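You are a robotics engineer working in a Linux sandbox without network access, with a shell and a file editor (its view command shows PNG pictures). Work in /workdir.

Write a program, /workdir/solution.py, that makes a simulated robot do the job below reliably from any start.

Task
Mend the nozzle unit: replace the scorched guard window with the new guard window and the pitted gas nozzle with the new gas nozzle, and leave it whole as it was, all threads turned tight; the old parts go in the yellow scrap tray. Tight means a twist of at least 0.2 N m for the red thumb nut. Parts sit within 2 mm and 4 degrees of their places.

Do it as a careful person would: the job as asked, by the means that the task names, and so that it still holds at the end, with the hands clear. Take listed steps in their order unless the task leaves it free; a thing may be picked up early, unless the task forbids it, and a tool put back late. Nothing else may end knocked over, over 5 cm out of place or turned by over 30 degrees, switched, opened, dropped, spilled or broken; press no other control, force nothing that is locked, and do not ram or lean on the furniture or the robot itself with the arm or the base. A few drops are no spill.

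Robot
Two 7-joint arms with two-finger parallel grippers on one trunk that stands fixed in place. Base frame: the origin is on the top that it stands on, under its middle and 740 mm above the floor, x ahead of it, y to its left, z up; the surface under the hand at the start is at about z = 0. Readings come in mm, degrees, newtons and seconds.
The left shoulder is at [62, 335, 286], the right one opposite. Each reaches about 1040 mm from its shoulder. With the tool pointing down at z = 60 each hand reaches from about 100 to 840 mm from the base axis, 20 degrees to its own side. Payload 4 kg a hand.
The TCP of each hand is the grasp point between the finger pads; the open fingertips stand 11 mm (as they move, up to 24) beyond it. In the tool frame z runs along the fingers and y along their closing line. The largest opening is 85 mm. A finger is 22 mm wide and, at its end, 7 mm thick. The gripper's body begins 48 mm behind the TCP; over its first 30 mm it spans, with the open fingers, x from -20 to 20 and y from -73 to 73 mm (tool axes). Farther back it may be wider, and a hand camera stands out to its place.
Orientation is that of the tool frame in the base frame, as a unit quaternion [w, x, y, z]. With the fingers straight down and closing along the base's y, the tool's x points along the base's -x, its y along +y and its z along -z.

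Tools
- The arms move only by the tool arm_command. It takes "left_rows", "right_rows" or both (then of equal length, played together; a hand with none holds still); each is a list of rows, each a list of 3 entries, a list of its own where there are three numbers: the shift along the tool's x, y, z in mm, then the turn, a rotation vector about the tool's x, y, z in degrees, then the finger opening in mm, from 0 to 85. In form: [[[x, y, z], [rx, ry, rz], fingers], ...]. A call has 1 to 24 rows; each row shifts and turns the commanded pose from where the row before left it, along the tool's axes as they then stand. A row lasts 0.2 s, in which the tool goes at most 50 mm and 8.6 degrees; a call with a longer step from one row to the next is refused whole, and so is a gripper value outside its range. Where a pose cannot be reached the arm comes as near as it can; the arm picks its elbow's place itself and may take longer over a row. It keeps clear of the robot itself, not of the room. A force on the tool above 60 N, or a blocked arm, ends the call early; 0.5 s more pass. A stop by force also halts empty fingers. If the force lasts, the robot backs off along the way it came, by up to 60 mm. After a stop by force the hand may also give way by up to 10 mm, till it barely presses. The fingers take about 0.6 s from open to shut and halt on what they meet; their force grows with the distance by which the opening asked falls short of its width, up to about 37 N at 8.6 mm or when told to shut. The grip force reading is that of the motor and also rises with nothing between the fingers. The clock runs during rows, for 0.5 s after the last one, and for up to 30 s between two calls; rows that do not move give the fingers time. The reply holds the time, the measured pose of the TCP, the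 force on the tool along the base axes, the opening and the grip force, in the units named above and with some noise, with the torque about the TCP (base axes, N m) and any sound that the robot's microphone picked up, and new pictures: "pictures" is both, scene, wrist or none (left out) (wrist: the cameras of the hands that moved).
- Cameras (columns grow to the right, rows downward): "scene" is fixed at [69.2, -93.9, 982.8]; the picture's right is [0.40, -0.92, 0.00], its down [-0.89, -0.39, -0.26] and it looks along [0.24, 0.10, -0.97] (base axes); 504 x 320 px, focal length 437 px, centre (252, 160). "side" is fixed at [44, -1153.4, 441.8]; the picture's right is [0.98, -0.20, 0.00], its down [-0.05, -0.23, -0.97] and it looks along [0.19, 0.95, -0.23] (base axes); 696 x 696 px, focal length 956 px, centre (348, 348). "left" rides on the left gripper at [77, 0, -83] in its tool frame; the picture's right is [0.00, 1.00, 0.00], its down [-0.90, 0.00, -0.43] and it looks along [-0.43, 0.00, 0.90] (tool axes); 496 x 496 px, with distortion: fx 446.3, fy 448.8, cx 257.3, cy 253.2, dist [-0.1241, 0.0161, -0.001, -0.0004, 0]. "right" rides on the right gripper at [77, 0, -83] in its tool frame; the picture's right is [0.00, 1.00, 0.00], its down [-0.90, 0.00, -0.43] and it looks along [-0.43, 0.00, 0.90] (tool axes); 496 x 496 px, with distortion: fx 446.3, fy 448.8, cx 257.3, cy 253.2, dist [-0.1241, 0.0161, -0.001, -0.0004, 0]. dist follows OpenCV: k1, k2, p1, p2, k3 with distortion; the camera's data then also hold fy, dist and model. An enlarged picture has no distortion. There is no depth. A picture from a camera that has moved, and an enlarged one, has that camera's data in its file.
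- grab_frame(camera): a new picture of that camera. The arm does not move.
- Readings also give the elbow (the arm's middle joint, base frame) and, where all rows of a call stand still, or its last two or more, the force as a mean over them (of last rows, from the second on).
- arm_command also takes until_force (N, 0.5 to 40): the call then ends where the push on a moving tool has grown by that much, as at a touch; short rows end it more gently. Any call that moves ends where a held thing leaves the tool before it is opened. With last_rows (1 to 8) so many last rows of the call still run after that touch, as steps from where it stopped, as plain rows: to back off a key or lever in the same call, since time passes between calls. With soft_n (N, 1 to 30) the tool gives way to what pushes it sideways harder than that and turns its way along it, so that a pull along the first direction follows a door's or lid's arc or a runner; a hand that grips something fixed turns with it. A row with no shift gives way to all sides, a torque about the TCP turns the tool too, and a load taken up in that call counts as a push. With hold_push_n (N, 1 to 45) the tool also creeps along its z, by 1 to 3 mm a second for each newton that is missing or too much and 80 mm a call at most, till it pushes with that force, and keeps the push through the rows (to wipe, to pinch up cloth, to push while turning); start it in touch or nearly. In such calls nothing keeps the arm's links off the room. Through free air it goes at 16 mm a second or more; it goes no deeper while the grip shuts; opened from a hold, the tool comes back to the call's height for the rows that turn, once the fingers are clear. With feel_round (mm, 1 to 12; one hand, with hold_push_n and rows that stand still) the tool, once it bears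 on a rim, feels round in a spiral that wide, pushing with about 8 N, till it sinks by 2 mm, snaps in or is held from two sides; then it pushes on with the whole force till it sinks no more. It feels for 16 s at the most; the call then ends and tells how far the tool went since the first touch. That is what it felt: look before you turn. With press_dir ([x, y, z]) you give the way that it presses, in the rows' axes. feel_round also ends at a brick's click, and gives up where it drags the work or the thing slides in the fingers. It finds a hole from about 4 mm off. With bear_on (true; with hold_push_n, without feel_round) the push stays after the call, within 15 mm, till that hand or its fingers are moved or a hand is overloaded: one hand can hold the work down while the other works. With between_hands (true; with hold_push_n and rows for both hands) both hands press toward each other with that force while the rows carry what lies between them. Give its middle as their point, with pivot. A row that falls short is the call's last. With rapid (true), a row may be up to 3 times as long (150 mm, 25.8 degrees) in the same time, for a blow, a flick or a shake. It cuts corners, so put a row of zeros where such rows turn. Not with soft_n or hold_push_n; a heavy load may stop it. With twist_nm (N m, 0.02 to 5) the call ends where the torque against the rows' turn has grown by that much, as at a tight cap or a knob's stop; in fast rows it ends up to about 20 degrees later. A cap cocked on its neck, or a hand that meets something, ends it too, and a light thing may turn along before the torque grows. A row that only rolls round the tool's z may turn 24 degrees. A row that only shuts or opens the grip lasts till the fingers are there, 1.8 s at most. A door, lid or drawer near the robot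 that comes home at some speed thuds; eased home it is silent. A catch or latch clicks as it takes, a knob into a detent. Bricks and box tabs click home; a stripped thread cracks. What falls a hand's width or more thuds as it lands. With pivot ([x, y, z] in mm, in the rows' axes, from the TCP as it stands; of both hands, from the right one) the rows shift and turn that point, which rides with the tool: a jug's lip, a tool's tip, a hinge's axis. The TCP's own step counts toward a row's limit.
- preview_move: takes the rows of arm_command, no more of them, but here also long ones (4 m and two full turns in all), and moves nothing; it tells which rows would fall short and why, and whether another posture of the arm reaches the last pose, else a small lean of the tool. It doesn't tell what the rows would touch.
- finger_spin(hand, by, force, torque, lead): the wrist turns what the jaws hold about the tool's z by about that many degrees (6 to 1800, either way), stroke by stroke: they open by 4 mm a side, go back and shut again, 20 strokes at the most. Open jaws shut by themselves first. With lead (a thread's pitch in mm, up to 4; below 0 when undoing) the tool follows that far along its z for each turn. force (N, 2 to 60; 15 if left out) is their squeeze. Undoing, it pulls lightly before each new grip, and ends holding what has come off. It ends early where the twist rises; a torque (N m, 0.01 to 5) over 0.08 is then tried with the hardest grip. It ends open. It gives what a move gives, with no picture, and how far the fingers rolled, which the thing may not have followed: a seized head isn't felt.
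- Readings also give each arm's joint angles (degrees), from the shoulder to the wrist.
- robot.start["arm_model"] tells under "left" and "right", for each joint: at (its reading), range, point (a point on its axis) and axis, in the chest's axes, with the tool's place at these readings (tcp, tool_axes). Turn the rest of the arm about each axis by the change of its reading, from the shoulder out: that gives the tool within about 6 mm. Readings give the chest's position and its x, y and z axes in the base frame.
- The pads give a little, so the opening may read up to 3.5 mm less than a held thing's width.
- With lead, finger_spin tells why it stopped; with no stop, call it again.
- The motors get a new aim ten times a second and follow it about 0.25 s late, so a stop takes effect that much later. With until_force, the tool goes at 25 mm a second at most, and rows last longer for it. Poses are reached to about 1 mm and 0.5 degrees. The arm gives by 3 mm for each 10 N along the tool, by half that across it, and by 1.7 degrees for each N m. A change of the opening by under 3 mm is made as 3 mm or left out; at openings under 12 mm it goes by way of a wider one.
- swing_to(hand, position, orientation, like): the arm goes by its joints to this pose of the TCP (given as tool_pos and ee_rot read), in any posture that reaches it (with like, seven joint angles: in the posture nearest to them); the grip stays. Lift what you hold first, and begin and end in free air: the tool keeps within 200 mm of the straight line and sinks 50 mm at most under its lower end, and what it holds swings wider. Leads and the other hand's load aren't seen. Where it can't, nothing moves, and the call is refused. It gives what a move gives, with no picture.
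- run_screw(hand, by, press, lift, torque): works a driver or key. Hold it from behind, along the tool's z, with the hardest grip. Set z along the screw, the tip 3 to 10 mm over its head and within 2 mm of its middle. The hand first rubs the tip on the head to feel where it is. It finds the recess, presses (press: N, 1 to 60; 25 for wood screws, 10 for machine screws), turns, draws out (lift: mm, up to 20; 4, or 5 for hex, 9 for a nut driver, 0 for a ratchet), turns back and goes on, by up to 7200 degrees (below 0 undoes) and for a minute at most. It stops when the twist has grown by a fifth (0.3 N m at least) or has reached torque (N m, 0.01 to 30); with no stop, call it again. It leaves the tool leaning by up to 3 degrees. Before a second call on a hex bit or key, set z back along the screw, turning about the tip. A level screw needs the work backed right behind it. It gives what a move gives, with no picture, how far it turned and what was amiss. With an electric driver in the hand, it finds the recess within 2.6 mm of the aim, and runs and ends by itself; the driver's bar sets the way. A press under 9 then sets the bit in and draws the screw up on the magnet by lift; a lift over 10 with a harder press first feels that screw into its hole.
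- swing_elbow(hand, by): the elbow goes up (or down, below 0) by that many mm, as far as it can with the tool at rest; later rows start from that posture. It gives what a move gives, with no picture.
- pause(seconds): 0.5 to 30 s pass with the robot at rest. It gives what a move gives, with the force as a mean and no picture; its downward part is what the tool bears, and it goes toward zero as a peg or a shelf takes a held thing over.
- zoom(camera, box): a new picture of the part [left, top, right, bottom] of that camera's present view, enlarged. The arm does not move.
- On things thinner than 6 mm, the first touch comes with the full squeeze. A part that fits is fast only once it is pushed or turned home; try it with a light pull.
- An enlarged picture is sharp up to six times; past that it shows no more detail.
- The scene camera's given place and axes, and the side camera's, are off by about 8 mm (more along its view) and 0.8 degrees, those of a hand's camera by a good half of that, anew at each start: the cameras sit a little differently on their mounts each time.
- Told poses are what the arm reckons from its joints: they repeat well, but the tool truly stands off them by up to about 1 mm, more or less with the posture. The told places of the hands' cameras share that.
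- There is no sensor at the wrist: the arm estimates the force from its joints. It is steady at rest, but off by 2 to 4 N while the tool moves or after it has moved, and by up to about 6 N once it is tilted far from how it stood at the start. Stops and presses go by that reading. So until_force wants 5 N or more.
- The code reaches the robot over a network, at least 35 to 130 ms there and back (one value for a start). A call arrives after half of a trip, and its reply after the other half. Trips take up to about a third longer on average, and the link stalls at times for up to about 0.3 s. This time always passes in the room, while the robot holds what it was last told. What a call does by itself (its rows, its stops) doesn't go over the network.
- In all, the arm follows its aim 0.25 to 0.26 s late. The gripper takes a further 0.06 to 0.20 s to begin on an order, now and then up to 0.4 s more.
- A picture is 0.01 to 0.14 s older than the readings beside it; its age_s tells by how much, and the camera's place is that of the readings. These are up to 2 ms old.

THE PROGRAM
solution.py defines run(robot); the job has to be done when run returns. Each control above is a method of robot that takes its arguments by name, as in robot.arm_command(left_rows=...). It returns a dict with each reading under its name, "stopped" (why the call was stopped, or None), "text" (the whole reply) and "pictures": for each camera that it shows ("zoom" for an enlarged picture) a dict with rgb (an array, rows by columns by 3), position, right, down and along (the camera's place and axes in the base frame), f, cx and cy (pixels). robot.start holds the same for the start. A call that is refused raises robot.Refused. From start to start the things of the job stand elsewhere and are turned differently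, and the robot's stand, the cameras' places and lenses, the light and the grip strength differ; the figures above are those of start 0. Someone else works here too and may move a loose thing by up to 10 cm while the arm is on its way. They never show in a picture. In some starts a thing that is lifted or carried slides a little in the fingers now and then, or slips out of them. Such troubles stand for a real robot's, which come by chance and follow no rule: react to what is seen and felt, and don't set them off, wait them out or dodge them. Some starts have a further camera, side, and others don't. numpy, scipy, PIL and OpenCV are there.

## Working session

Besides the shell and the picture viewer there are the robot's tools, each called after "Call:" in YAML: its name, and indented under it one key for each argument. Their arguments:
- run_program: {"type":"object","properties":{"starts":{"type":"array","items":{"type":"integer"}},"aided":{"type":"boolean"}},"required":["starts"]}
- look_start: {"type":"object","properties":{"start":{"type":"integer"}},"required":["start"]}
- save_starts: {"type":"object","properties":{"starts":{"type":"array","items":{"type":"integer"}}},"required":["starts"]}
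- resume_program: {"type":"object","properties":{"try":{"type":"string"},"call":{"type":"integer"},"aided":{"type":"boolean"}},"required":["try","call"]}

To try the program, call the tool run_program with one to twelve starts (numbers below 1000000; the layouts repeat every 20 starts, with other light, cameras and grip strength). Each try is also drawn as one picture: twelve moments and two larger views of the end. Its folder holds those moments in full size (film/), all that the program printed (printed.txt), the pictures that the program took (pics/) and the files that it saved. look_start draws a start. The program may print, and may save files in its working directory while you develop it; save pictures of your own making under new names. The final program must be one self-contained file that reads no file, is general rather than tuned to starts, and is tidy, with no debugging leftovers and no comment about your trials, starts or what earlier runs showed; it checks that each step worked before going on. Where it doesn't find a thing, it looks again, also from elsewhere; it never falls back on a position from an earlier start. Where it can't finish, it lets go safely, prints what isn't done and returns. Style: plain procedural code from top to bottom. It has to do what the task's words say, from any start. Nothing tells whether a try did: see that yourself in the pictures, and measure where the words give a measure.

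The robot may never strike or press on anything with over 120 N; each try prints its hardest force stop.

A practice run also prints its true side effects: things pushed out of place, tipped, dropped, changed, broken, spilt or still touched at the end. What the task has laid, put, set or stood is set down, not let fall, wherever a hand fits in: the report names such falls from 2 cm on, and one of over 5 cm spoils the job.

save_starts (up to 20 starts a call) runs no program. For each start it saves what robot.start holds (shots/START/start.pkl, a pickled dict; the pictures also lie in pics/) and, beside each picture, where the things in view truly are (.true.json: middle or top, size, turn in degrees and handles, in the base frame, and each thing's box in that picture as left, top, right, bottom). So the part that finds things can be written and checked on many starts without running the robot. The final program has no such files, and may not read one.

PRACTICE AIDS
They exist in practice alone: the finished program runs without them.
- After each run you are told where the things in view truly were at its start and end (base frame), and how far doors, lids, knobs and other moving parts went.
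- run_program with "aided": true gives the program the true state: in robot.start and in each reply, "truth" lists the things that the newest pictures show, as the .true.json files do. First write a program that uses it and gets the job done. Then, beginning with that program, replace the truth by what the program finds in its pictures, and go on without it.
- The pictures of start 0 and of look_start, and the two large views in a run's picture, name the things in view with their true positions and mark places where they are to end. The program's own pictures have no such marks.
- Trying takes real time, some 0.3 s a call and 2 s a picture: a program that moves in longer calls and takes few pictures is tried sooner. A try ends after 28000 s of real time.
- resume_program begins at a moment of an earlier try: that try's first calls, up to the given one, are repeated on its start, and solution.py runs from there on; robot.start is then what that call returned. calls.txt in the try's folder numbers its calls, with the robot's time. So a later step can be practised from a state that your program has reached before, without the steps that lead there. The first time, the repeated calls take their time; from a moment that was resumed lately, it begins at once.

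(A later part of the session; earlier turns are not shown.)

```bash
cd /workdir && wc -l dev/p/* && cat dev/p/a_head* dev/p/b_shapes*
```

```text
   59 dev/p/a_head.py
  135 dev/p/b_shapes.py
  180 dev/p/c_vision.py
  172 dev/p/d_world.py
  351 dev/p/e_motion.py
  486 dev/p/f_job.py
 1383 total
"""Mend the nozzle unit: new guard window, new gas nozzle, old ones into the scrap tray.

Lengths are in mm, angles in degrees, poses are 4 x 4 matrices in the base frame.
Things are found by colour, measured by fitting their edges in the hand cameras,
and moved with whichever hand reaches them with room to spare.
"""
from contextlib import suppress
from itertools import combinations, product

import cv2
import numpy as np
from scipy.optimize import least_squares
from scipy.spatial.transform import Rotation


# ---------------------------------------------------------------- poses

def pose(x=0.0, y=0.0, z=0.0, yaw=0.0, pitch=0.0, roll=0.0):
    """A shift, then turns about z, y and x."""
    (cz, cy, cx), (sz, sy, sx) = (f(np.radians([yaw, pitch, roll])) for f in (np.cos, np.sin))
    return np.array([[cz * cy, cz * sy * sx - sz * cx, cz * sy * cx + sz * sx, x],
                     [sz * cy, sz * sy * sx + cz * cx, sz * sy * cx - cz * sx, y],
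                     [-sy, cy * sx, cy * cx, z],
                     [0.0, 0.0, 0.0, 1.0]])


inv = np.linalg.inv


def apply(T, points):
    """Points moved by one pose, or by each of a stack of poses."""
    return points @ np.swapaxes(T[..., :3, :3], -1, -2) + T[..., None, :3, 3]


def wrap(angle):
    return (angle + 180.0) % 360.0 - 180.0


def yaw_of(T):
    return np.degrees(np.arctan2(T[..., 1, 0], T[..., 0, 0]))


def angle_between(a, b):
    return np.degrees(np.arccos(np.clip(np.sum(a * b, axis=-1), -1.0, 1.0)))


def unit_length(v):
    return v / (np.linalg.norm(v, axis=-1, keepdims=True) + 1e-9)


def distance(A, B):
    return np.linalg.norm(A[:3, 3] - B[:3, 3])


def turn_between(A, B):
    """The rotation vector that turns A into B, in A's axes."""
    return Rotation.from_matrix(A[:3, :3].T @ B[:3, :3]).as_rotvec(degrees=True)


# ---------------------------------------------------------------- shapes

def prism(z0, z1, r, r_top=None, size=None, at=(0, 0), hole=False, rims="tb"):
    """A cylinder, a cone or, with size, a box with corner radius r; rims names its sharp edges."""
    half = (0.0, 0.0) if size is None else (size[0] / 2 - r, size[1] / 2 - r)
    return dict(z=(z0, z1), r=(r, r if r_top is None else r_top), half=half, at=at,
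                hole=hole, rims=rims)


def box(x0, x1, y0, y1, z0, z1, rims=""):
    return prism(z0, z1, 0.5, size=(abs(x1 - x0), abs(y1 - y0)),
                 at=((x0 + x1) / 2, (y0 + y1) / 2), rims=rims)


STUDS = ((-52, 0), (52, 0))
STUD_TOP = 106.0
# Each shape begins with its widest prism; holes follow what they are cut from.
SHAPES = {
    "nut": [prism(5, 16, 13.5), prism(0, 5, 8, rims="b"), prism(0, 16, 4.3, hole=True)],
    "window": [prism(0, 14, 21), prism(0, 4.5, 17, hole=True, rims="b"), prism(9.5, 14, 17, hole=True, rims="t")],
    "pane": [prism(5, 12, 16)],
    "nozzle": [prism(0, 6, 17), prism(6, 26, 13, rims="b"), prism(26, 48, 13, 6.5, rims="t"),
               prism(0, 48, 4.3, hole=True, rims="t"), prism(0, 26, 10.5, hole=True, rims="b")],
    "retainer": [prism(0, 6, 14, size=(132, 54)), prism(0, 6, 14, hole=True)]
                + [prism(0, 6, 4.8, at=at, hole=True, rims="t") for at in STUDS],
    "block": [prism(0, 26, 14, size=(132, 54)), prism(20, 26, 17.9, hole=True, rims="t"),
              prism(10, 20, 10.8, hole=True), prism(0, 10, 21.8, hole=True, rims="b")]
             + [prism(0, 26, 4.8, at=at, hole=True) for at in STUDS],
    "stand": [prism(0, 6, 0.5, size=(130, 96), rims="t"), prism(6, 56, 30, rims=""),
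              prism(54, 66, 14, size=(132, 54)), prism(62, 66, 21.8, hole=True, rims="t")]
             + [prism(66, STUD_TOP, 4, at=at, rims="") for at in STUDS],
    "tray": [prism(0, 30, 9, 12, size=(144, 124)), prism(4, 30, 9, size=(144, 124), hole=True, rims="t")],
    "leaflet": [prism(0, 2, 0.5, size=(420, 297), rims="t")],
}
HEIGHTS = {"nut": 16, "window": 14, "nozzle": 48, "block": 26, "retainer": 6}
# For each kind of part: width between the pads, opening to pass over it, fingertips' height over its foot.
GRIPS = {"nut": (27, 38, 3.3), "window": (42, 56, 5.5), "nozzle": (26, 44, 8.0),
         "block": (54, 68, 6.0), "retainer": (54, 68, 1.2)}
# The ways in which a thing can rest on a level face, the usual one first.
RESTS = {
    "nut": [pose(), pose(0, 9, 13.5, roll=90), pose(0, -9, 13.5, roll=-90), pose(z=16, roll=180)],
    "window": [pose(), pose(0, 7, 21, roll=90), pose(0, -7, 21, roll=-90)],
    "nozzle": [pose(), pose(0, 20, 17.85, roll=101.3), pose(0, -20, 17.85, roll=-101.3)],
    "block": [pose(), pose(-13, 0, 66, pitch=90), pose(13, 0, 66, pitch=-90), pose(z=26, roll=180),
              pose(0, 13, 27, roll=90), pose(0, -13, 27, roll=-90)],
    "retainer": [pose()], "tray": [pose()], "leaflet": [pose(z=132.5, roll=63)],
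}
# Some ways in which a fallen plate can lean on something.
LEANS = [pose(z=66 * abs(np.sin(np.radians(a))), pitch=a) for a in (-28, -12, 12, 28)]
LEANS += [pose(z=27 * abs(np.sin(np.radians(a))), roll=a) for a in (-32, -15, 15, 32)]

# Bounds on log(red / green), log(blue / green) and log brightness, all relative to the table top.
COLOURS = {
    "table": ((-0.05, -0.07, -0.9), (0.05, 0.06, 0.6)),
    "red": ((0.6, -0.3, -9.0), (9.0, 0.5, 9.0)),
    "blue": ((-9.0, 0.38, -9.0), (-0.3, 9.0, 9.0)),
    "white": ((-0.14, 0.065, -1.0), (0.04, 0.25, 9.0)),
    "copper": ((0.2, -0.7, -1.25), (0.85, 0.12, 9.0)),
    "brass": ((-0.12, -1.2, -1.0), (0.24, -0.1, 9.0)),
    "glass": ((-0.27, 0.17, -0.7), (-0.1, 0.35, 0.0)),
    "yellow": ((-0.05, -9.0, -9.0), (0.33, -0.3, 9.0)),
    "burnt": ((0.04, -9.0, -9.0), (0.55, 0.14, -0.75)),
    "brown": ((0.06, -9.0, -9.0), (0.5, 0.08, -0.45)),
}


def fingertip(opening):
    """How far the fingertips stand beyond the TCP."""
    return 24.2 - 57.15 * (1 - np.sqrt(1 - ((opening / 2 - 6) / 57.15) ** 2))


def hand_shape(opening):
    tip, y = fingertip(opening), opening / 2
    shape = [box(-11, 11, s * y, s * (y + 7), tip - 38, tip) for s in (-1, 1)]
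    shape += [box(-11, 11, s * (y + 7), s * (y + 14), tip - 38, tip - 6) for s in (-1, 1)]
    shape += [box(-18, 18, s * y, s * (y + 33), tip - 62, tip - 38) for s in (-1, 1)]
    return shape + [box(-20, 20, -73, 73, -85, -48), prism(-340, -60, 48, rims=""),
                    box(55, 102, -18, 18, -115, -68), box(-64, -40, -18, 18, -122, -78),
                    box(40, 87, -47, 47, -162, -133)]


def outline(part, level, step):
    """Evenly spaced points round the lower (0) or upper (1) rim of a prism."""
    turn = np.radians(np.repeat([0, 90, 180, 270], 10) + np.tile(np.linspace(0, 90, 10), 4))
    corners = np.repeat([[1, 1], [-1, 1], [-1, -1], [1, -1]], 10, axis=0) * part["half"]
    line = part["at"] + corners + part["r"][level] * np.c_[np.cos(turn), np.sin(turn)]
    line = np.vstack([line, line[:1]])
    along = np.r_[0, np.cumsum(np.linalg.norm(np.diff(line, axis=0), axis=1))]
    s = np.linspace(0, along[-1], max(16, int(along[-1] / step)), endpoint=False)
    return np.c_[np.interp(s, along, line[:, 0]), np.interp(s, along, line[:, 1]),
                 np.full(len(s), float(part["z"][level]))]


def inside(shape, points, skin=0.0):
    """Which points lie in the shape, deeper than skin."""
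    solid = np.zeros(points.shape[:-1], bool)
    for part in shape:
        (z0, z1), (r0, r1) = part["z"], part["r"]
        depth = -skin if part["hole"] else skin
        layer = (points[..., 2] > z0 + min(depth, 0)) & (points[..., 2] < z1 - min(depth, 0))
        p = points[layer]
        out = np.maximum(np.abs(p[:, :2] - part["at"]) - part["half"], 0)
        layer[layer] = np.hypot(*out.T) < r0 + (r1 - r0) * (p[:, 2] - z0) / (z1 - z0) - depth
        solid = solid & ~layer if part["hole"] else solid | layer
    return solid


def filling(shape, count):
    """Up to count points strewn through the shape."""
    rims = np.vstack([outline(part, level, 10) for part in shape for level in (0, 1)])
    points = np.random.default_rng(0).uniform(rims.min(axis=0), rims.max(axis=0), (8 * count, 3))
    return points[inside(shape, points)][:count]


def sharp_edges(shape, eye, step):
    """Points and directions along a shape's rims, and along its outline as seen from eye."""
    points, directions = [], []
    for part in shape:
        for level in (0, 1):
            if "bt"[level] in part["rims"]:
                rim = outline(part, level, step)
                points.append(rim)
                directions.append(np.roll(rim, -1, axis=0) - np.roll(rim, 1, axis=0))
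        (z0, z1), (r0, r1) = part["z"], part["r"]
        towards = eye[:2] - part["at"]
        cosine = (r0 + (r1 - r0) * (eye[2] - z0) / (z1 - z0)) / (np.hypot(*towards) + 1e-6)
        if part["rims"] and not part["hole"] and not any(part["half"]) and abs(cosine) < 1:
            for turn in np.arctan2(towards[1], towards[0]) + np.array([-1, 1]) * np.arccos(cosine):
                ends = np.c_[part["at"] + np.outer([r0, r1], [np.cos(turn), np.sin(turn)]), [z0, z1]]
                share = np.linspace(0.1, 0.9, max(2, int((z1 - z0) / step)))[:, None]
                points.append(ends[0] + share * (ends[1] - ends[0]))
                directions.append(np.repeat([ends[1] - ends[0]], len(share), axis=0))
    return np.vstack(points), unit_length(np.vstack(directions))
```

```bash
cd /workdir && cat dev/p/c_vision* dev/p/d_world*
```

```text
# ---------------------------------------------------------------- pictures

def camera_pose(picture):
    T = pose(*picture["position"])
    T[:3, :3] = Rotation.from_matrix(np.c_[picture["right"], picture["down"], picture["along"]]).as_matrix()
    return T


def make_shot(picture, T):
    """A picture taken from pose T, with the maps that the searches and fits work on."""
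    rgb = picture["rgb"].astype(np.float32)
    soft = cv2.GaussianBlur(np.log(rgb + 30), (0, 0), 0.8)
    gx, gy = (cv2.Sobel(soft, -1, dx, 1 - dx) / 8 for dx in (1, 0))
    energy = (gx * gx + gy * gy).sum(axis=2)
    faint = float(np.clip(3 * np.sqrt(np.median(energy)), 0.02, 0.04))
    grain = np.dstack([(gx * gx - gy * gy).sum(axis=2), 2 * (gx * gy).sum(axis=2)])
    grain = cv2.GaussianBlur(grain / (energy[..., None] + 4 * faint ** 2), (0, 0), 1.0)
    red, green, blue = np.moveaxis(np.log(cv2.GaussianBlur(rgb, (0, 0), 0.8) + 12), 2, 0)
    tint = np.dstack([red - green, blue - green, (red + green + blue) / 3])
    beige = tint[cv2.inRange(tint, (-0.1, -0.3, 4.4), (0.16, -0.07, 5.6)) > 0]
    table = np.median(beige, axis=0) if len(beige) > 2000 else np.float32([0.04, -0.14, 5.15])
    return dict(T=T, f=np.array([picture["f"], picture.get("fy", picture["f"])]),
                c=np.array([picture["cx"], picture["cy"]]), dist=picture.get("dist", np.zeros(5)),
                size=np.array(rgb.shape[1::-1]), soft=soft, faint=faint, grain=grain,
                tint=tint - table, fingers=[])


def project(shot, points):
    q = (points - shot["T"][:3, 3]) @ shot["T"][:3, :3]
    x, y = (np.clip(q[..., k] / np.maximum(q[..., 2], 1e-3), -1.2, 1.2) for k in (0, 1))
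    k1, k2, p1, p2, k3 = shot["dist"]
    r2 = x * x + y * y
    gain = 1 + r2 * (k1 + r2 * (k2 + r2 * k3))
    return shot["c"] + shot["f"] * np.stack([x * gain + 2 * p1 * x * y + p2 * (r2 + 2 * x * x),
                                             y * gain + 2 * p2 * x * y + p1 * (r2 + 2 * y * y)], axis=-1)


def in_picture(shot, uv):
    return np.all((uv > 4) & (uv < shot["size"] - 5), axis=-1)


def pixels(image, uv):
    index = np.rint(uv).astype(int)
    return image[np.clip(index[..., 1], 0, image.shape[0] - 1), np.clip(index[..., 0], 0, image.shape[1] - 1)]


def fill(image, uv, value):
    cv2.fillConvexPoly(image, cv2.convexHull(np.rint(uv).astype(np.int32)), float(value))


def in_sight(shot, points, bodies):
    """Which points the camera sees past the bodies, a list of (shape, pose)."""
    seen = in_picture(shot, project(shot, points))
    rays = shot["T"][:3, 3] - points[seen]
    steps = np.r_[0.7, 1.5, np.arange(3.0, 60, 2.5), np.arange(60.0, 280, 5)]
    steps = np.minimum(steps, np.linalg.norm(rays, axis=1)[:, None] - 40)
    samples = points[seen, None] + unit_length(rays)[:, None] * steps[..., None]
    hidden = np.zeros(len(rays), bool)
    for shape, T in bodies:
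        hidden |= inside(shape, apply(inv(T), samples), skin=0.1).any(axis=1)
    seen[seen] = ~hidden
    return seen


def visible_edges(shot, bodies, others):
    """The points on the bodies' edges that are in sight, and their normals in the picture."""
    eye = shot["T"][:3, 3]
    points, directions = [], []
    for shape, T in bodies:
        step = np.clip(np.linalg.norm(eye - T[:3, 3]) / 70, 1.5, 5)
        p, d = sharp_edges(shape, apply(inv(T), eye[None])[0], step)
        points.append(apply(T, p))
        directions.append(d @ T[:3, :3].T)
    points, directions = np.vstack(points), np.vstack(directions)
    seen = in_sight(shot, points, bodies + others)
    points, directions = points[seen], directions[seen]
    along = unit_length(project(shot, points + 0.2 * directions) - project(shot, points))
    return points, along[:, ::-1] * [1, -1]


def edge_scores(shot, points, normals, moves):
    """How well the edge points lie on like-running picture edges after each of the moves."""
    doubled = np.c_[normals[:, 0] ** 2 - normals[:, 1] ** 2, 2 * normals[:, 0] * normals[:, 1]]
    grain = pixels(shot["grain"], project(shot, apply(moves, points)))
    return (grain * doubled).sum(axis=-1).mean(axis=-1)


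def edge_offsets(shot, uv, normals, reach):
    """Pixels along each normal to the nearest clear edge, and that edge's weight."""
    s = np.arange(-reach - 1.0, reach + 1.01, 0.5)
    grid = (uv[:, None] + normals[:, None] * s[:, None]).astype(np.float32)
    profile = cv2.remap(shot["soft"], grid, None, cv2.INTER_LINEAR, borderMode=cv2.BORDER_REPLICATE)
    slope = np.linalg.norm(profile[:, 2:] - profile[:, :-2], axis=2)
    before, here, after, s = slope[:, :-2], slope[:, 1:-1], slope[:, 2:], s[2:-2]
    merit = np.sqrt(here) * ((here >= before) & (here > after)) * np.exp(-(s / reach) ** 2)
    best = np.arange(len(uv)), merit.argmax(axis=1)
    shift = 0.25 * (after - before)[best] / np.maximum((2 * here - before - after)[best], 1e-6)
    weight = np.clip(here[best] / shot["faint"] - 0.5, 0, 1) * (merit[best] > 0)
    return s[best[1]] + np.clip(shift, -0.25, 0.25), weight


def fit_edges(shot, bodies, others, frame, spans, play):
    """The rigid move that lays the bodies' edges on the picture's, and the share of them that fit.

    Moves are x, y, z, yaw, pitch, roll in frame. They are tried on a grid within
    spans first, then refined; play is how far each is likely to be off."""
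    points, normals = visible_edges(shot, bodies, others)
    if len(points) < 25:
        return np.eye(4), 0.0
    back = inv(frame)
    uv = project(shot, points)
    nudges = np.array([frame @ pose(*row) @ back for row in 0.01 * np.eye(6)])
    shifts = (project(shot, apply(nudges, points)) - uv) / 0.01
    steps = 2.5 / (np.sqrt(((shifts * normals).sum(axis=2) ** 2).mean(axis=1) * 2) + 1e-6)
    axes = [np.linspace(-span, span, 2 * int(np.ceil(span / step)) + 1) for span, step in zip(spans, steps)]
    grid = np.stack(np.meshgrid(*axes), axis=-1).reshape(-1, 6)
    moves = np.tile(np.eye(4), (len(grid), 1, 1))
    moves[:, :3, :3] = Rotation.from_euler("ZYX", grid[:, 3:], degrees=True).as_matrix()
    moves[:, :3, 3] = grid[:, :3]
    few = slice(None, None, 1 + len(points) // 200)
    scores = np.concatenate([edge_scores(shot, points[few], normals[few], frame @ moves[k:k + 2000] @ back)
                             for k in range(0, len(moves), 2000)])
    x = grid[np.argmax(scores - 0.02 * ((grid / (np.array(spans) + 1e-6)) ** 2).sum(axis=1))]
    stiffness = 9.0 / np.maximum(play, 1e-3) ** 2
    for reach in (4, 3, 2.5, 2.5):
        move = frame @ pose(*x) @ back
        if reach != 2.5:
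            points, normals = visible_edges(shot, [(shape, move @ T) for shape, T in bodies], others)
            if len(points) < 25:
                return np.eye(4), 0.0
            points = apply(inv(move), points)
        uv = project(shot, apply(move, points))
        offset, weight = edge_offsets(shot, uv, normals, reach)
        nudges = np.array([frame @ pose(*(x + row)) @ back for row in 0.01 * np.eye(6)])
        J = ((project(shot, apply(nudges, points)) - uv) * normals).sum(axis=2).T / 0.01
        change = np.zeros(6)
        for _ in range(5):
            w = weight / (1 + ((offset - J @ change) / (0.3 * reach)) ** 2) ** 2
            change = np.linalg.solve(J.T * w @ J + np.diag(stiffness), J.T * w @ offset - stiffness * x)
        x = x + change
    return frame @ pose(*x) @ back, float(np.mean(weight * (np.abs(offset - J @ change) < 1.5)))


def colour_map(shot, colours):
    """1 where the picture has one of the named colours, else 0."""
    return np.any([cv2.inRange(shot["tint"], *COLOURS[colour]) for colour in colours.split()], axis=0).astype(np.float32)


def colour_hits(shot, shape, colour, ground, rest, yaws, centre, radius, others):
    """The poses, turned from rest and within radius of centre, that best cover the colour, with scores.

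    Round the shape there should be the ground colour or, with none given, any but its own."""
    unknown = np.ones(shot["size"][::-1], np.uint8)
    unknown[1:-1, 1:-1] = 0
    for other, T in others:
        for part in other:
            rims = apply(T, np.vstack([outline(part, level, 20) for level in (0, 1)]))
            if not part["hole"]:
                fill(unknown, project(shot, rims), 1)
    match = colour_map(shot, colour) * (1 - unknown)
    alien = (1 - colour_map(shot, ground)) * (1 - unknown) if ground else match
    step = np.clip(shape[0]["half"][0] / 15 + 2.5, 2.5, 12)
    span = np.arange(-radius, radius + step, step)
    grid = np.stack(np.meshgrid(centre[0] + span, centre[1] + span, [0.0]), axis=-1)[:, :, 0]
    body = apply(rest, filling(shape, 120))
    ring = apply(rest, outline(dict(shape[0], r=np.add(shape[0]["r"], 1.5 * step)), 1, 2.5 * step))
    spots = grid[cv2.blur(pixels(match, project(shot, grid + body.mean(axis=0))), (11, 11)) > 0.1]
    scores = np.zeros((len(spots), len(yaws)))
    for k, yaw in enumerate(yaws):
        for points, evidence in ((body, match + 0.4 * unknown), (ring, -0.3 * match - 0.5 * alien - 0.15 * unknown)):
            uv = project(shot, apply(pose(yaw=yaw), points) + spots[:, None])
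            scores[:, k] += pixels(evidence, uv).mean(axis=1)
    hits = []
    while len(hits) < 12 and scores.size and scores.max() > 0.25:
        best, k = np.unravel_index(scores.argmax(), scores.shape)
        hits.append((pose(*spots[best], yaw=yaws[k]) @ rest, scores[best, k]))
        scores[np.linalg.norm(spots - spots[best], axis=1) < 5 * step] = 0
    return hits


# ---------------------------------------------------------------- what is known

COLOUR_OF = {"old window": "brown", "new window": "brass glass", "old nozzle": "burnt", "new nozzle": "copper",
             "block": "blue", "retainer": "white", "first nut": "red", "second nut": "red",
             "tray": "yellow", "leaflet": "white"}
SEATS = {"stand": pose(), "old window": pose(z=62), "new window": pose(z=62), "block": pose(z=66),
         "old nozzle": pose(z=86), "new nozzle": pose(z=86), "retainer": pose(z=92),
         "first nut": pose(*STUDS[0], 98), "second nut": pose(*STUDS[1], 98)}
PLATE_TOPS = {"stand": 66, "block": 92, "retainer": 98}
ROUND, PLATES = ("nut", "window", "nozzle"), ("block", "retainer")
TRAY_FLOOR, TRAY_HALF = 4.0, (66, 56)

now = {}        # the robot, its last reply, the working hand, what that holds and how
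arms = {}       # for each hand: shoulder, opening asked, camera mount, where it sees the unit
places = {}     # poses of the things that stand free
seated = []     # the parts that make up the unit at present


def kind(name):
    return name.split()[-1]


def where(name):
    if name in seated:
        return arms[now["hand"]]["unit"] @ SEATS[name]
    if name == now["held"]:
        return tool_pose() @ now["in hand"]
    return places[name]


def bodies(names):
    return [(SHAPES[kind(name)], where(name)) for name in names]


def all_but(*names):
    return bodies(name for name in seated + list(places) + [now["held"]] if name and name not in names)


def is_over(T, face, half):
    return bool(np.all(np.abs((inv(face) @ T)[:2, 3]) < half))


def in_tray(name):
    return name in places and name in SEATS and is_over(places[name], places["tray"], TRAY_HALF)


def on_unit(name, T):
    return name in SEATS and T[2, 3] > 50 and is_over(T, where("stand"), (80, 40))


def quarter_turns(T):
    """0 for a thing that stands upright, 1 for one on its side, 2 for one on its head."""
    return np.rint(1 - T[..., 2, 2]).astype(int)


def askew(name):
    """Whether a plate leans on something or stands on its long edge, so that it can't be gripped."""
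    T = where(name)
    return kind(name) in PLATES and not on_unit(name, T) and max(abs(T[2, 0]), abs(T[2, 2])) < 0.997


def measure(shot, name, T, frame, spans, play):
    """The thing's pose near T and how well it fits the picture; (None, 0) if it isn't there."""
    shape, others = SHAPES[kind(name)], all_but(name) + shot["fingers"]
    move, fit = fit_edges(shot, [(shape, T)], others, frame, spans, play)
    points = apply(move @ T, filling(shape, 150))
    points = points[in_sight(shot, points, others)]
    colour = pixels(colour_map(shot, COLOUR_OF[name]), project(shot, points)).sum() / max(len(points), 25)
    there = fit > 0.45 and colour > np.interp(fit, (0.6, 0.85), (0.4, 0.1))
    return (move @ T, fit + min(colour, 0.6)) if there else (None, 0)


def measure_resting(shot, name, T, span):
    """Measures a thing that rests within span of T. On the unit it may sit cocked; elsewhere a plate may lean."""
    turn = 5 if kind(name) not in ROUND else 12 if abs(T[2, 2]) < 0.5 else 0
    cocked = 7 if on_unit(name, T) else 0
    frame = pose(*T[:3, 3], yaw=yaw_of(T))
    best, merit = measure(shot, name, T, frame, (span, span, cocked, turn, cocked, 0),
                          (20, 20, cocked, 2 * turn, cocked, cocked))
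    if kind(name) in PLATES and not cocked and T[2, 2] > 0.997 and merit < 1.3 and distance(shot["T"], T) > 200:
        to_beat = merit + 0.1
        for lean in LEANS:
            guess = pose(*(shot["T"] - T)[:2, 3] * lean[2, 3] / shot["T"][2, 3]) @ T @ lean
            leaning, fit = measure(shot, name, guess, guess, (7, 7, 0, 7, 0, 0), (20, 20, 3, 10, 8, 8))
            if fit > to_beat:
                best, merit, to_beat = leaning, fit, fit
    return best, merit


def faces(name):
    """The level faces a thing may rest on: what they belong to, their colour, their pose, half their size."""
    yield [], "table" if name in SEATS else None, pose(), (np.inf, np.inf)
    if name in SEATS:
        plates = [plate for plate in PLATE_TOPS if plate in seated]
        yield ["tray"], "yellow", places["tray"] @ pose(z=TRAY_FLOOR), TRAY_HALF
        yield plates, None, where("stand") @ pose(z=6), (65, 48)
        for height in (PLATE_TOPS[plates[-1]], STUD_TOP - 3):
            yield plates, None, where("stand") @ pose(z=height), (75, 35)


def spot(shot, name, centre, radius, ways=None, beat=0.0):
    """Searches a picture for a thing and notes its place, if one fits better than beat.

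    ways is how many of the ways in which it may rest are tried, the likeliest first."""
    best, best_merit = None, 0.0
    for rest, (bearers, ground, face, half) in list(product(RESTS[kind(name)], faces(name)))[:ways]:
        if name == "leaflet":
            yaws = yaw_of(where("stand")) + np.r_[-32:33:4, 148:213:4]
        elif kind(name) in ROUND and abs(rest[2, 2]) > 0.5:
            yaws = [yaw_of(places.get(name, face))]
        else:
            yaws = np.arange(-90.0, 90.0, 7.5) + yaw_of(places.get(name, face))
        looks = SHAPES[kind(name)], COLOUR_OF[name], ground
        if name == "new window" and not quarter_turns(rest):
            looks = SHAPES["pane"], "glass", None
        area = (face[:2, 3], 85) if bearers else (centre, radius)
        hits = colour_hits(shot, *looks, pose(z=face[2, 3]) @ rest, yaws, *area,
                           all_but(name, *bearers) + shot["fingers"])
        if name == "leaflet":
            hits = [(T, score) for T, score in hits if (inv(T) @ where("stand"))[2, 3] > 0]
        for T, score in [hit for hit in hits if is_over(hit[0], face, half)][:3 if bearers else 6]:
            T, merit = measure_resting(shot, name, T, dict(leaflet=24, tray=8).get(name, 5))
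            if merit > max(beat, 1.3 * ("stand" in bearers)) and merit + score > best_merit:
                best, best_merit = T, merit + score
    if best is not None:
        places[name] = best
    return best is not None


def back_in_seat(shot, name):
    """Whether the picture shows the part sitting properly in the unit; it is then noted as seated."""
    if name not in SEATS or distance(places[name], where("stand") @ pose(z=90)) > 130:
        return False
    seat = where("stand") @ SEATS[name]
    T, _ = measure(shot, name, seat, seat, (1, 1, 3, 0, 0, 0), (0.6, 0.6, 5, 0.3, 3, 3))
    if T is None or distance(T, seat) > 1.6 or angle_between(T[:3, 2], seat[:3, 2]) > 3:
        return False
    del places[name]
    seated.append(name)
    return True


def whole_unit(T):
    names = ("stand", "block", "old nozzle", "retainer", "first nut", "second nut")
    return [(SHAPES[kind(name)], T @ SEATS[name]) for name in names]


def spot_unit(shot, centre, radius):
    """The pose in which a picture shows the whole unit, told by its pair of red nuts, or None."""
    hits = colour_hits(shot, SHAPES["nut"], "red", None, pose(z=98), [0.0], centre, radius, shot["fingers"])
    nuts = [T for T, score in hits if score > 0.5]
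    best, best_fit = None, 0.45
    for A, B in combinations(nuts, 2):
        if abs(distance(A, B) - 104) < 12:
            dx, dy = A[:2, 3] - B[:2, 3]
            T = pose(*(A + B)[:2, 3] / 2, yaw=np.degrees(np.arctan2(dy, dx)))
            move, fit = fit_edges(shot, whole_unit(T), shot["fingers"], T @ pose(z=98),
                                  (8, 8, 14, 3, 0, 0), (10, 10, 15, 5, 1, 1))
            if fit > best_fit:
                best, best_fit = move @ T, fit
    return best


def remeasure_unit(shot):
    """Corrects the unit's place, as the working hand reckons it, if enough of it shows."""
    frame = where("stand")
    move, fit = fit_edges(shot, bodies(seated), all_but(*seated) + shot["fingers"], frame,
                          (1.5, 1.5, 0, 0, 0, 0), (0.8, 0.8, 0, 0.3, 0, 0))
    if fit > 0.5:
        arms[now["hand"]]["unit"] = move @ frame
```

```bash
cd /workdir && cat dev/p/e_motion*
```

```text
# ---------------------------------------------------------------- room and reach

CELL, MAP_ORIGIN, MAP_SIZE = 2.0, np.array([-200.0, -850.0]), (850, 600)
POST = [prism(0, 60, 50), box(-95, 88, -28, 28, 0, 115), box(-200, 15, -22, 22, 0, 900)]
ARM_BASE = [prism(0, 900, 56)]
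UPPER_ARM, FOREARM, WRIST_TO_TCP = 420.0, 314.0, 310.0
PARKED_JOINTS = [-72, 13, 0, 75, 0, 92, 70]


def cells(points):
    return (points[..., :2] - MAP_ORIGIN) / CELL


def height_map(*without):
    """The height of all that stands on the table, the robot's own post and arm bases included."""
    heights = np.zeros(MAP_SIZE, np.float32)
    fixed = [(POST, pose())] + [(ARM_BASE, pose(*arm["shoulder"][:2])) for arm in arms.values()]
    for shape, T in fixed + all_but(now["held"], *without):
        layer = np.zeros_like(heights)
        for part in sorted(shape, key=lambda part: part["z"][1]):
            rims = apply(T, np.vstack([outline(part, level, 6) for level in (0, 1)]))
            low, high = rims[:, 2].min(), rims[:, 2].max()
            if not part["hole"]:
                for level in np.arange(low, high, 12):
                    fill(layer, cells(rims[rims[:, 2] >= level]), min(high, level + 12))
            elif any(part["half"]):
                fill(layer, cells(rims), low)
        heights = np.maximum(heights, layer)
    return heights


def unmapped_heights(points):
    """How high things that aren't on the map may stand: low round the unit, tall behind the leaflet and far out."""
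    tall = np.ones(points.shape[:-1], bool)
    if "leaflet" in places:
        easel = pose(*places["leaflet"][:2, 3], yaw=yaw_of(places["leaflet"]))
        tall = apply(inv(easel), points)[..., 1] > 50
        tall |= np.linalg.norm(points[..., :2] - where("stand")[:2, 3], axis=-1) > 520
    return np.where(tall, 280.0, 50.0)


def widened(heights, margin):
    size = 2 * int(round(margin / CELL)) + 1
    return cv2.dilate(heights, cv2.getStructuringElement(cv2.MORPH_ELLIPSE, (size, size)))


def hull_points(shape):
    rims = [outline(part, level, 9) for part in shape for level in (0, 1) if not part["hole"]]
    return np.vstack(rims + [filling(shape, 200)])


def posture(hand, tools):
    """For each tool pose, with the elbow up: the wrist's distance from the shoulder, its bend, its roll."""
    wrist = tools[:, :3, 3] - WRIST_TO_TCP * tools[:, :3, 2] - arms[hand]["shoulder"]
    reach = np.linalg.norm(wrist, axis=1)
    cosine = (reach ** 2 + FOREARM ** 2 - UPPER_ARM ** 2) / (2 * reach * FOREARM)
    slope = np.arcsin(wrist[:, 2] / reach) - np.arccos(np.clip(cosine, -1, 1))
    forearm = np.c_[unit_length(wrist[:, :2]) * np.cos(slope)[:, None], np.sin(slope)]
    hinge = np.cross(forearm, tools[:, :3, 2])
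    roll = np.arctan2((hinge * tools[:, :3, 0]).sum(axis=1), -(hinge * tools[:, :3, 1]).sum(axis=1))
    return reach, angle_between(forearm, tools[:, :3, 2]), np.degrees(roll)


def pose_costs(hand, tools, points, maps):
    """How awkward each tool pose is: infinite where it is out of reach or the points would touch.

    maps are height maps, widened by a narrow, a middling and a wide margin."""
    reach, bend, roll = posture(hand, tools)
    cost = (0.4 * np.maximum(np.abs(roll) - 100, 0) + 2 * np.maximum(28 - bend, 0)
            + 0.4 * np.maximum(reach - 600, 0) + 0.03 * np.abs(roll))
    free = (reach > 262) & (reach < 705) & (bend > 10) & (bend < 110) & (np.abs(roll) < 152)
    placed = apply(tools[free], points)
    touching = [(placed[..., 2] < pixels(heights, cells(placed))).sum(axis=1) for heights in maps]
    cost[free] += np.where(touching[0] > 0, np.inf, 14 * np.sqrt(touching[1]) + 5 * np.sqrt(touching[2]))
    return np.where(free, cost, np.inf)


def margin_maps(*without):
    heights = height_map(*without)
    return [widened(heights, margin) for margin in (2, 8, 18)]


# ---------------------------------------------------------------- moving

class Slipped(Exception):
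    """The held part is no longer between the fingers."""


def reading(what):
    return now["reply"][now["hand"] + "_" + what]


def tool_pose():
    w, x, y, z = reading("ee_rot")
    T = pose(*reading("tool_pos"))
    T[:3, :3] = Rotation.from_quat([x, y, z, w]).as_matrix()
    return T


def gripping(name):
    return reading("opening") > GRIPS[kind(name)][0] - 6 and "left the tool" not in (now["reply"].get("stopped") or "")


def rows_through(poses):
    rows, last = [], tool_pose()
    for T in poses:
        shift, turn = np.round([(inv(last) @ T)[:3, 3], turn_between(last, T)], 4).tolist()
        rows.append([shift, turn, arms[now["hand"]]["opening"]])
        last = T
    return rows


def play(poses, **options):
    """Moves the working hand through the poses, a row each. False if the call was stopped."""
    now["reply"] = now["robot"].arm_command(**{now["hand"] + "_rows": rows_through(poses[:24])}, **options)
    if now["held"] and not gripping(now["held"]):
        raise Slipped
    if now["reply"]["stopped"]:
        return False
    return len(poses) <= 24 or play(straight(tool_pose(), poses[24], 48) + poses[25:], **options)


def straight(start, goal, step):
    """Poses along a straight way, at most step mm and 8 degrees apart."""
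    turn = turn_between(start, goal)
    count = int(np.ceil(max(distance(start, goal) / step, np.linalg.norm(turn) / 8, 0.01)))
    poses = []
    for share in np.arange(1, count + 1) / count:
        poses.append(pose(*(start + share * (goal - start))[:3, 3]))
        poses[-1][:3, :3] = start[:3, :3] @ Rotation.from_rotvec(share * turn, degrees=True).as_matrix()
    return poses


def move(goal, step=30, **options):
    return play(straight(tool_pose(), goal, step), **options)


def rise(by, step=30, **options):
    return move(pose(z=by) @ tool_pose(), step, **options)


def set_fingers(opening):
    arms[now["hand"]]["opening"] = opening
    play([tool_pose()])


def way_to(goal):
    """Poses round the shoulder to the goal, each as high as the hand and its load need to pass."""
    arm, ends = arms[now["hand"]], np.array([tool_pose(), goal])
    x, y = (ends[:, :2, 3] - arm["shoulder"][:2]).T
    radius, azimuth = np.hypot(x, y), np.degrees(np.arctan2(y, x))
    angles = Rotation.from_matrix(ends[:, :3, :3]).as_euler("ZYX", degrees=True)
    angles[:, 2] %= 360
    roll_now = reading("joint angles")[6] * (1 if now["hand"] == "right" else -1)
    turn = azimuth[1] - azimuth[0] + posture(now["hand"], ends)[2][1] - roll_now
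    angles[1, 0] = angles[0, 0] + turn + wrap(angles[1, 0] - angles[0, 0] - turn)
    ends = np.c_[radius, azimuth, ends[:, 2, 3], angles]
    length = np.hypot(np.ptp(radius), np.radians(np.ptp(azimuth)) * radius.max())
    count = int(np.ceil(max(length / (28 if now["held"] else 42), np.linalg.norm(np.ptp(angles, axis=0)) / 7.8, 1)))
    way = np.array([pose(*arm["shoulder"][:2], yaw=a) @ pose(r, 0, z, yaw - a, pitch, roll)
                    for r, a, z, yaw, pitch, roll in np.linspace(*ends, count + 1)])
    points = hull_points(hand_shape(max(arm["opening"], reading("opening"))))
    if now["held"]:
        points = np.vstack([points, apply(now["in hand"], hull_points(SHAPES[kind(now["held"])]))])
    placed = apply(way, points)
    ground = np.maximum(pixels(widened(height_map(), 18), cells(placed)), unmapped_heights(placed))
    lifts = np.where(ground > 800, 0, ground + 14 - placed[..., 2]).max(axis=1)
    wrists = way[:, :3, 3] - WRIST_TO_TCP * way[:, :3, 2] - arm["shoulder"]
    lifts = np.maximum(lifts, np.sqrt(np.maximum(275 ** 2 - (wrists[:, :2] ** 2).sum(axis=1), 0)) - wrists[:, 2])
    heights = np.pad(way[:, 2, 3] + np.maximum(lifts, 0), 1, mode="edge")
    way[:, 2, 3] = np.maximum.reduce([heights[:-2], heights[1:-1], heights[2:]])
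    way[:, :2, 3] -= unit_length(wrists[:, :2]) * np.maximum(posture(now["hand"], way)[0] - 705, 0)[:, None] * 1.1
    return list(way) + [goal]


def in_reach(poses):
    preview = now["robot"].preview_move(**{now["hand"] + "_rows": rows_through(poses)})
    return "every row is in reach" in preview["text"]


def raise_elbow():
    now["reply"] = now["robot"].swing_elbow(hand=now["hand"], by=300)


def travel(goal, then=None):
    """Goes to the goal over all that is in the way, if it and the pose then are within reach."""
    way = way_to(goal)
    sample = way[:-2:1 + len(way) // 18] + way[-2:] + ([] if then is None else [then])
    if not in_reach(sample):
        raise_elbow()
        if not in_reach(sample):
            return False
    poses = [tool_pose()]
    for T in way:
        poses += straight(poses[-1], T, 32 if now["held"] else 48)
    if not play(poses[1:]):
        rise(30)
        return False
    return distance(tool_pose(), goal) < 6


def park():
    """Takes the working hand up and out to its own side, with the elbow up and the joints unwound."""
    x, y, _ = arms[now["hand"]]["shoulder"]
    goal = pose(x, y, yaw=72 * np.sign(y)) @ pose(420, 0, 380, -70 * np.sign(y), 0, 180)
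    if distance(tool_pose(), goal) > 20 and not travel(goal):
        rise(max(380 - tool_pose()[2, 3], 10))
    if np.abs(np.subtract(reading("joint angles"), PARKED_JOINTS)).max() > 20:
        turn = np.roll(Rotation.from_matrix(goal[:3, :3]).as_quat(), 1)
        try:
            now["reply"] = now["robot"].swing_to(hand=now["hand"], position=goal[:3, 3].tolist(),
                                                 orientation=turn.tolist(), like=PARKED_JOINTS)
        except now["robot"].Refused:
            raise_elbow()


def use(hand):
    if hand != now["hand"]:
        park()
        now["hand"] = hand


# ---------------------------------------------------------------- looking

def look():
    """A picture from the working hand's camera, taken at rest."""
    play([tool_pose()], pictures="wrist")
    arm, picture, tool = arms[now["hand"]], now["reply"]["pictures"][now["hand"]], tool_pose()
    told = arm.setdefault("told mount", inv(tool) @ camera_pose(picture))
    tool[:3, :3] = camera_pose(picture)[:3, :3] @ told[:3, :3].T
    shot = make_shot(picture, tool @ arm.get("mount", told))
    shot.update(tool=tool, fingers=[(hand_shape(max(reading("opening"), 0))[:6], tool)])
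    return shot


def look_at_scene():
    park()
    picture = now["robot"].grab_frame(camera="scene")["pictures"]["scene"]
    return make_shot(picture, now["scene shift"] @ camera_pose(picture))


def views_of(hand, point, height):
    """Tool poses from which the hand's camera sees the point from all sides, and their costs."""
    views = np.array([pose(*point[:2], height, yaw) @ pose(x=0.36 * (height - point[2]) - 35, roll=180)
                      for yaw in range(0, 360, 15)])
    return views, pose_costs(hand, views, hull_points(hand_shape(85)), margin_maps())


def look_over(point, height):
    """Takes a hand over the point and looks; None if neither gets there."""
    for hand in sorted(arms, key=lambda hand: hand != now["hand"])[:1 if now["held"] else 2]:
        views, costs = views_of(hand, point, height)
        if np.isfinite(costs.min()):
            use(hand)
            costs += 0.2 * np.abs(wrap(yaw_of(views) - yaw_of(tool_pose())))
            if travel(views[costs.argmin()]):
                return look()
    return None


def sweep(centre):
    """Hand camera pictures of the whole table, nearest to centre first, each with the point it shows."""
    points = [np.array([x, y, 0.0]) for x in (190, 400, 610) for y in (-420, -210, 0, 210, 420)]
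    for point in sorted(points, key=lambda point: np.linalg.norm(point[:2] - centre)):
        shot = look_over(point, 320)
        if shot is not None:
            yield shot, point


def seen_near(name, point):
    """Looks from close above whether the thing is near the point, and notes its place."""
    shot = look_over([*point, 0], 240)
    return shot is not None and (back_in_seat(shot, name) or spot(shot, name, point, 260))


def find(name):
    """Looks for a thing where it last was, then with the scene camera, then all over the table."""
    last = places.get(name, where("stand"))[:2, 3]
    if name in places and seen_near(name, last):
        return
    if spot(look_at_scene(), name, last, 520) and seen_near(name, places[name][:2, 3]):
        return
    if not any(spot(shot, name, point, 300) for shot, point in sweep(last)):
        raise RuntimeError(f"the {name} is nowhere to be seen")


def calibrate(hand, guess):
    """Looks at the unit from three sides to learn where the hand's camera and the unit really are."""
    use(hand)
    views, costs = views_of(hand, [*guess[:2, 3], 70], 225 if "leaflet" in places else 300)
    rolls = posture(hand, views)[2]
    sightings = []
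    for roll in sorted((-115, 0, 115), key=lambda roll: roll * (1 if hand == "left" else -1)):
        if travel(views[np.argmin(np.abs(rolls - roll) + 1e3 * np.isinf(costs))]):
            shot = look()
            T = spot_unit(shot, guess[:2, 3], 110)
            if T is not None:
                T = fit_edges(shot, whole_unit(T), shot["fingers"], T @ pose(z=98), [0] * 6, (9, 9, 9, 3, 2, 2))[0] @ T
                points = visible_edges(shot, whole_unit(T), shot["fingers"])[0]
                sightings.append((shot, apply(inv(T), points), project(shot, points)))
                guess = pose(*T[:2, 3], yaw=yaw_of(guess) + wrap(2 * (yaw_of(T) - yaw_of(guess))) / 2)
                if abs(wrap(yaw_of(T) - yaw_of(guess))) > 90:
                    sightings[-1][1][:, :2] *= -1

    def misses(x):
        errors = [project(dict(shot, T=shot["T"] @ pose(*x[:6])), apply(guess @ pose(*x[6:8], yaw=x[8]), points)) - uv
                  for shot, points, uv in sightings]
        return np.concatenate([e.ravel() / np.sqrt(len(e)) for e in errors] + [x[:6] / (30, 30, 30, 2, 2, 2)])

    if len(sightings) < 2:
        return False
    x = least_squares(misses, np.zeros(9)).x
    arms[hand].update(mount=arms[hand]["told mount"] @ pose(*x[:6]), unit=guess @ pose(*x[6:8], yaw=x[8]))
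    return np.linalg.norm(misses(x)) < 4


def survey():
    """Finds the unit and all the other things, and calibrates both hand cameras on the unit."""
    for hand in ("left", "right"):
        now["hand"] = hand
        park()
    scene = look_at_scene()
    seen = spot_unit(scene, (400, 0), 500)
    unit = seen
    if unit is None:
        sightings = (spot_unit(shot, point, 300) for shot, point in sweep((300, 0)))
        unit = next((T for T in sightings if T is not None), None)
    if unit is None:
        raise RuntimeError("the nozzle unit is nowhere to be seen")
    unit = pose(*unit[:2, 3], yaw=yaw_of(unit))
    for arm in arms.values():
        arm["unit"] = unit
    seated.extend(["stand", "old window", "block", "old nozzle", "retainer", "first nut", "second nut"])
    spot(scene, "leaflet", unit[:2, 3], 360)
    for hand in ("left", "right"):
        if not (calibrate(hand, unit) or calibrate(hand, arms[hand]["unit"])):
            raise RuntimeError(f"the {hand} hand's camera gives no clear view of the unit")
    if seen is not None:
        now["scene shift"] = pose(*(where("stand") - unit)[:2, 3])
        scene["T"] = now["scene shift"] @ scene["T"]
    middle = where("stand")[:2, 3]
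    if not spot(scene, "leaflet", middle, 360):
        any(spot(shot, "leaflet", point, 360) for shot, point in sweep(middle))
    for name in ("tray", "new window", "new nozzle"):
        if not spot(scene, name, middle, 520, ways=1):
            find(name)
    rows, columns = np.indices(MAP_SIZE)
    uv = project(scene, np.dstack([MAP_ORIGIN + CELL * np.dstack([columns, rows]), 0 * rows]))
    now["bare table"] = pixels(cv2.medianBlur(colour_map(scene, "table"), 3), uv) * in_picture(scene, uv)
```

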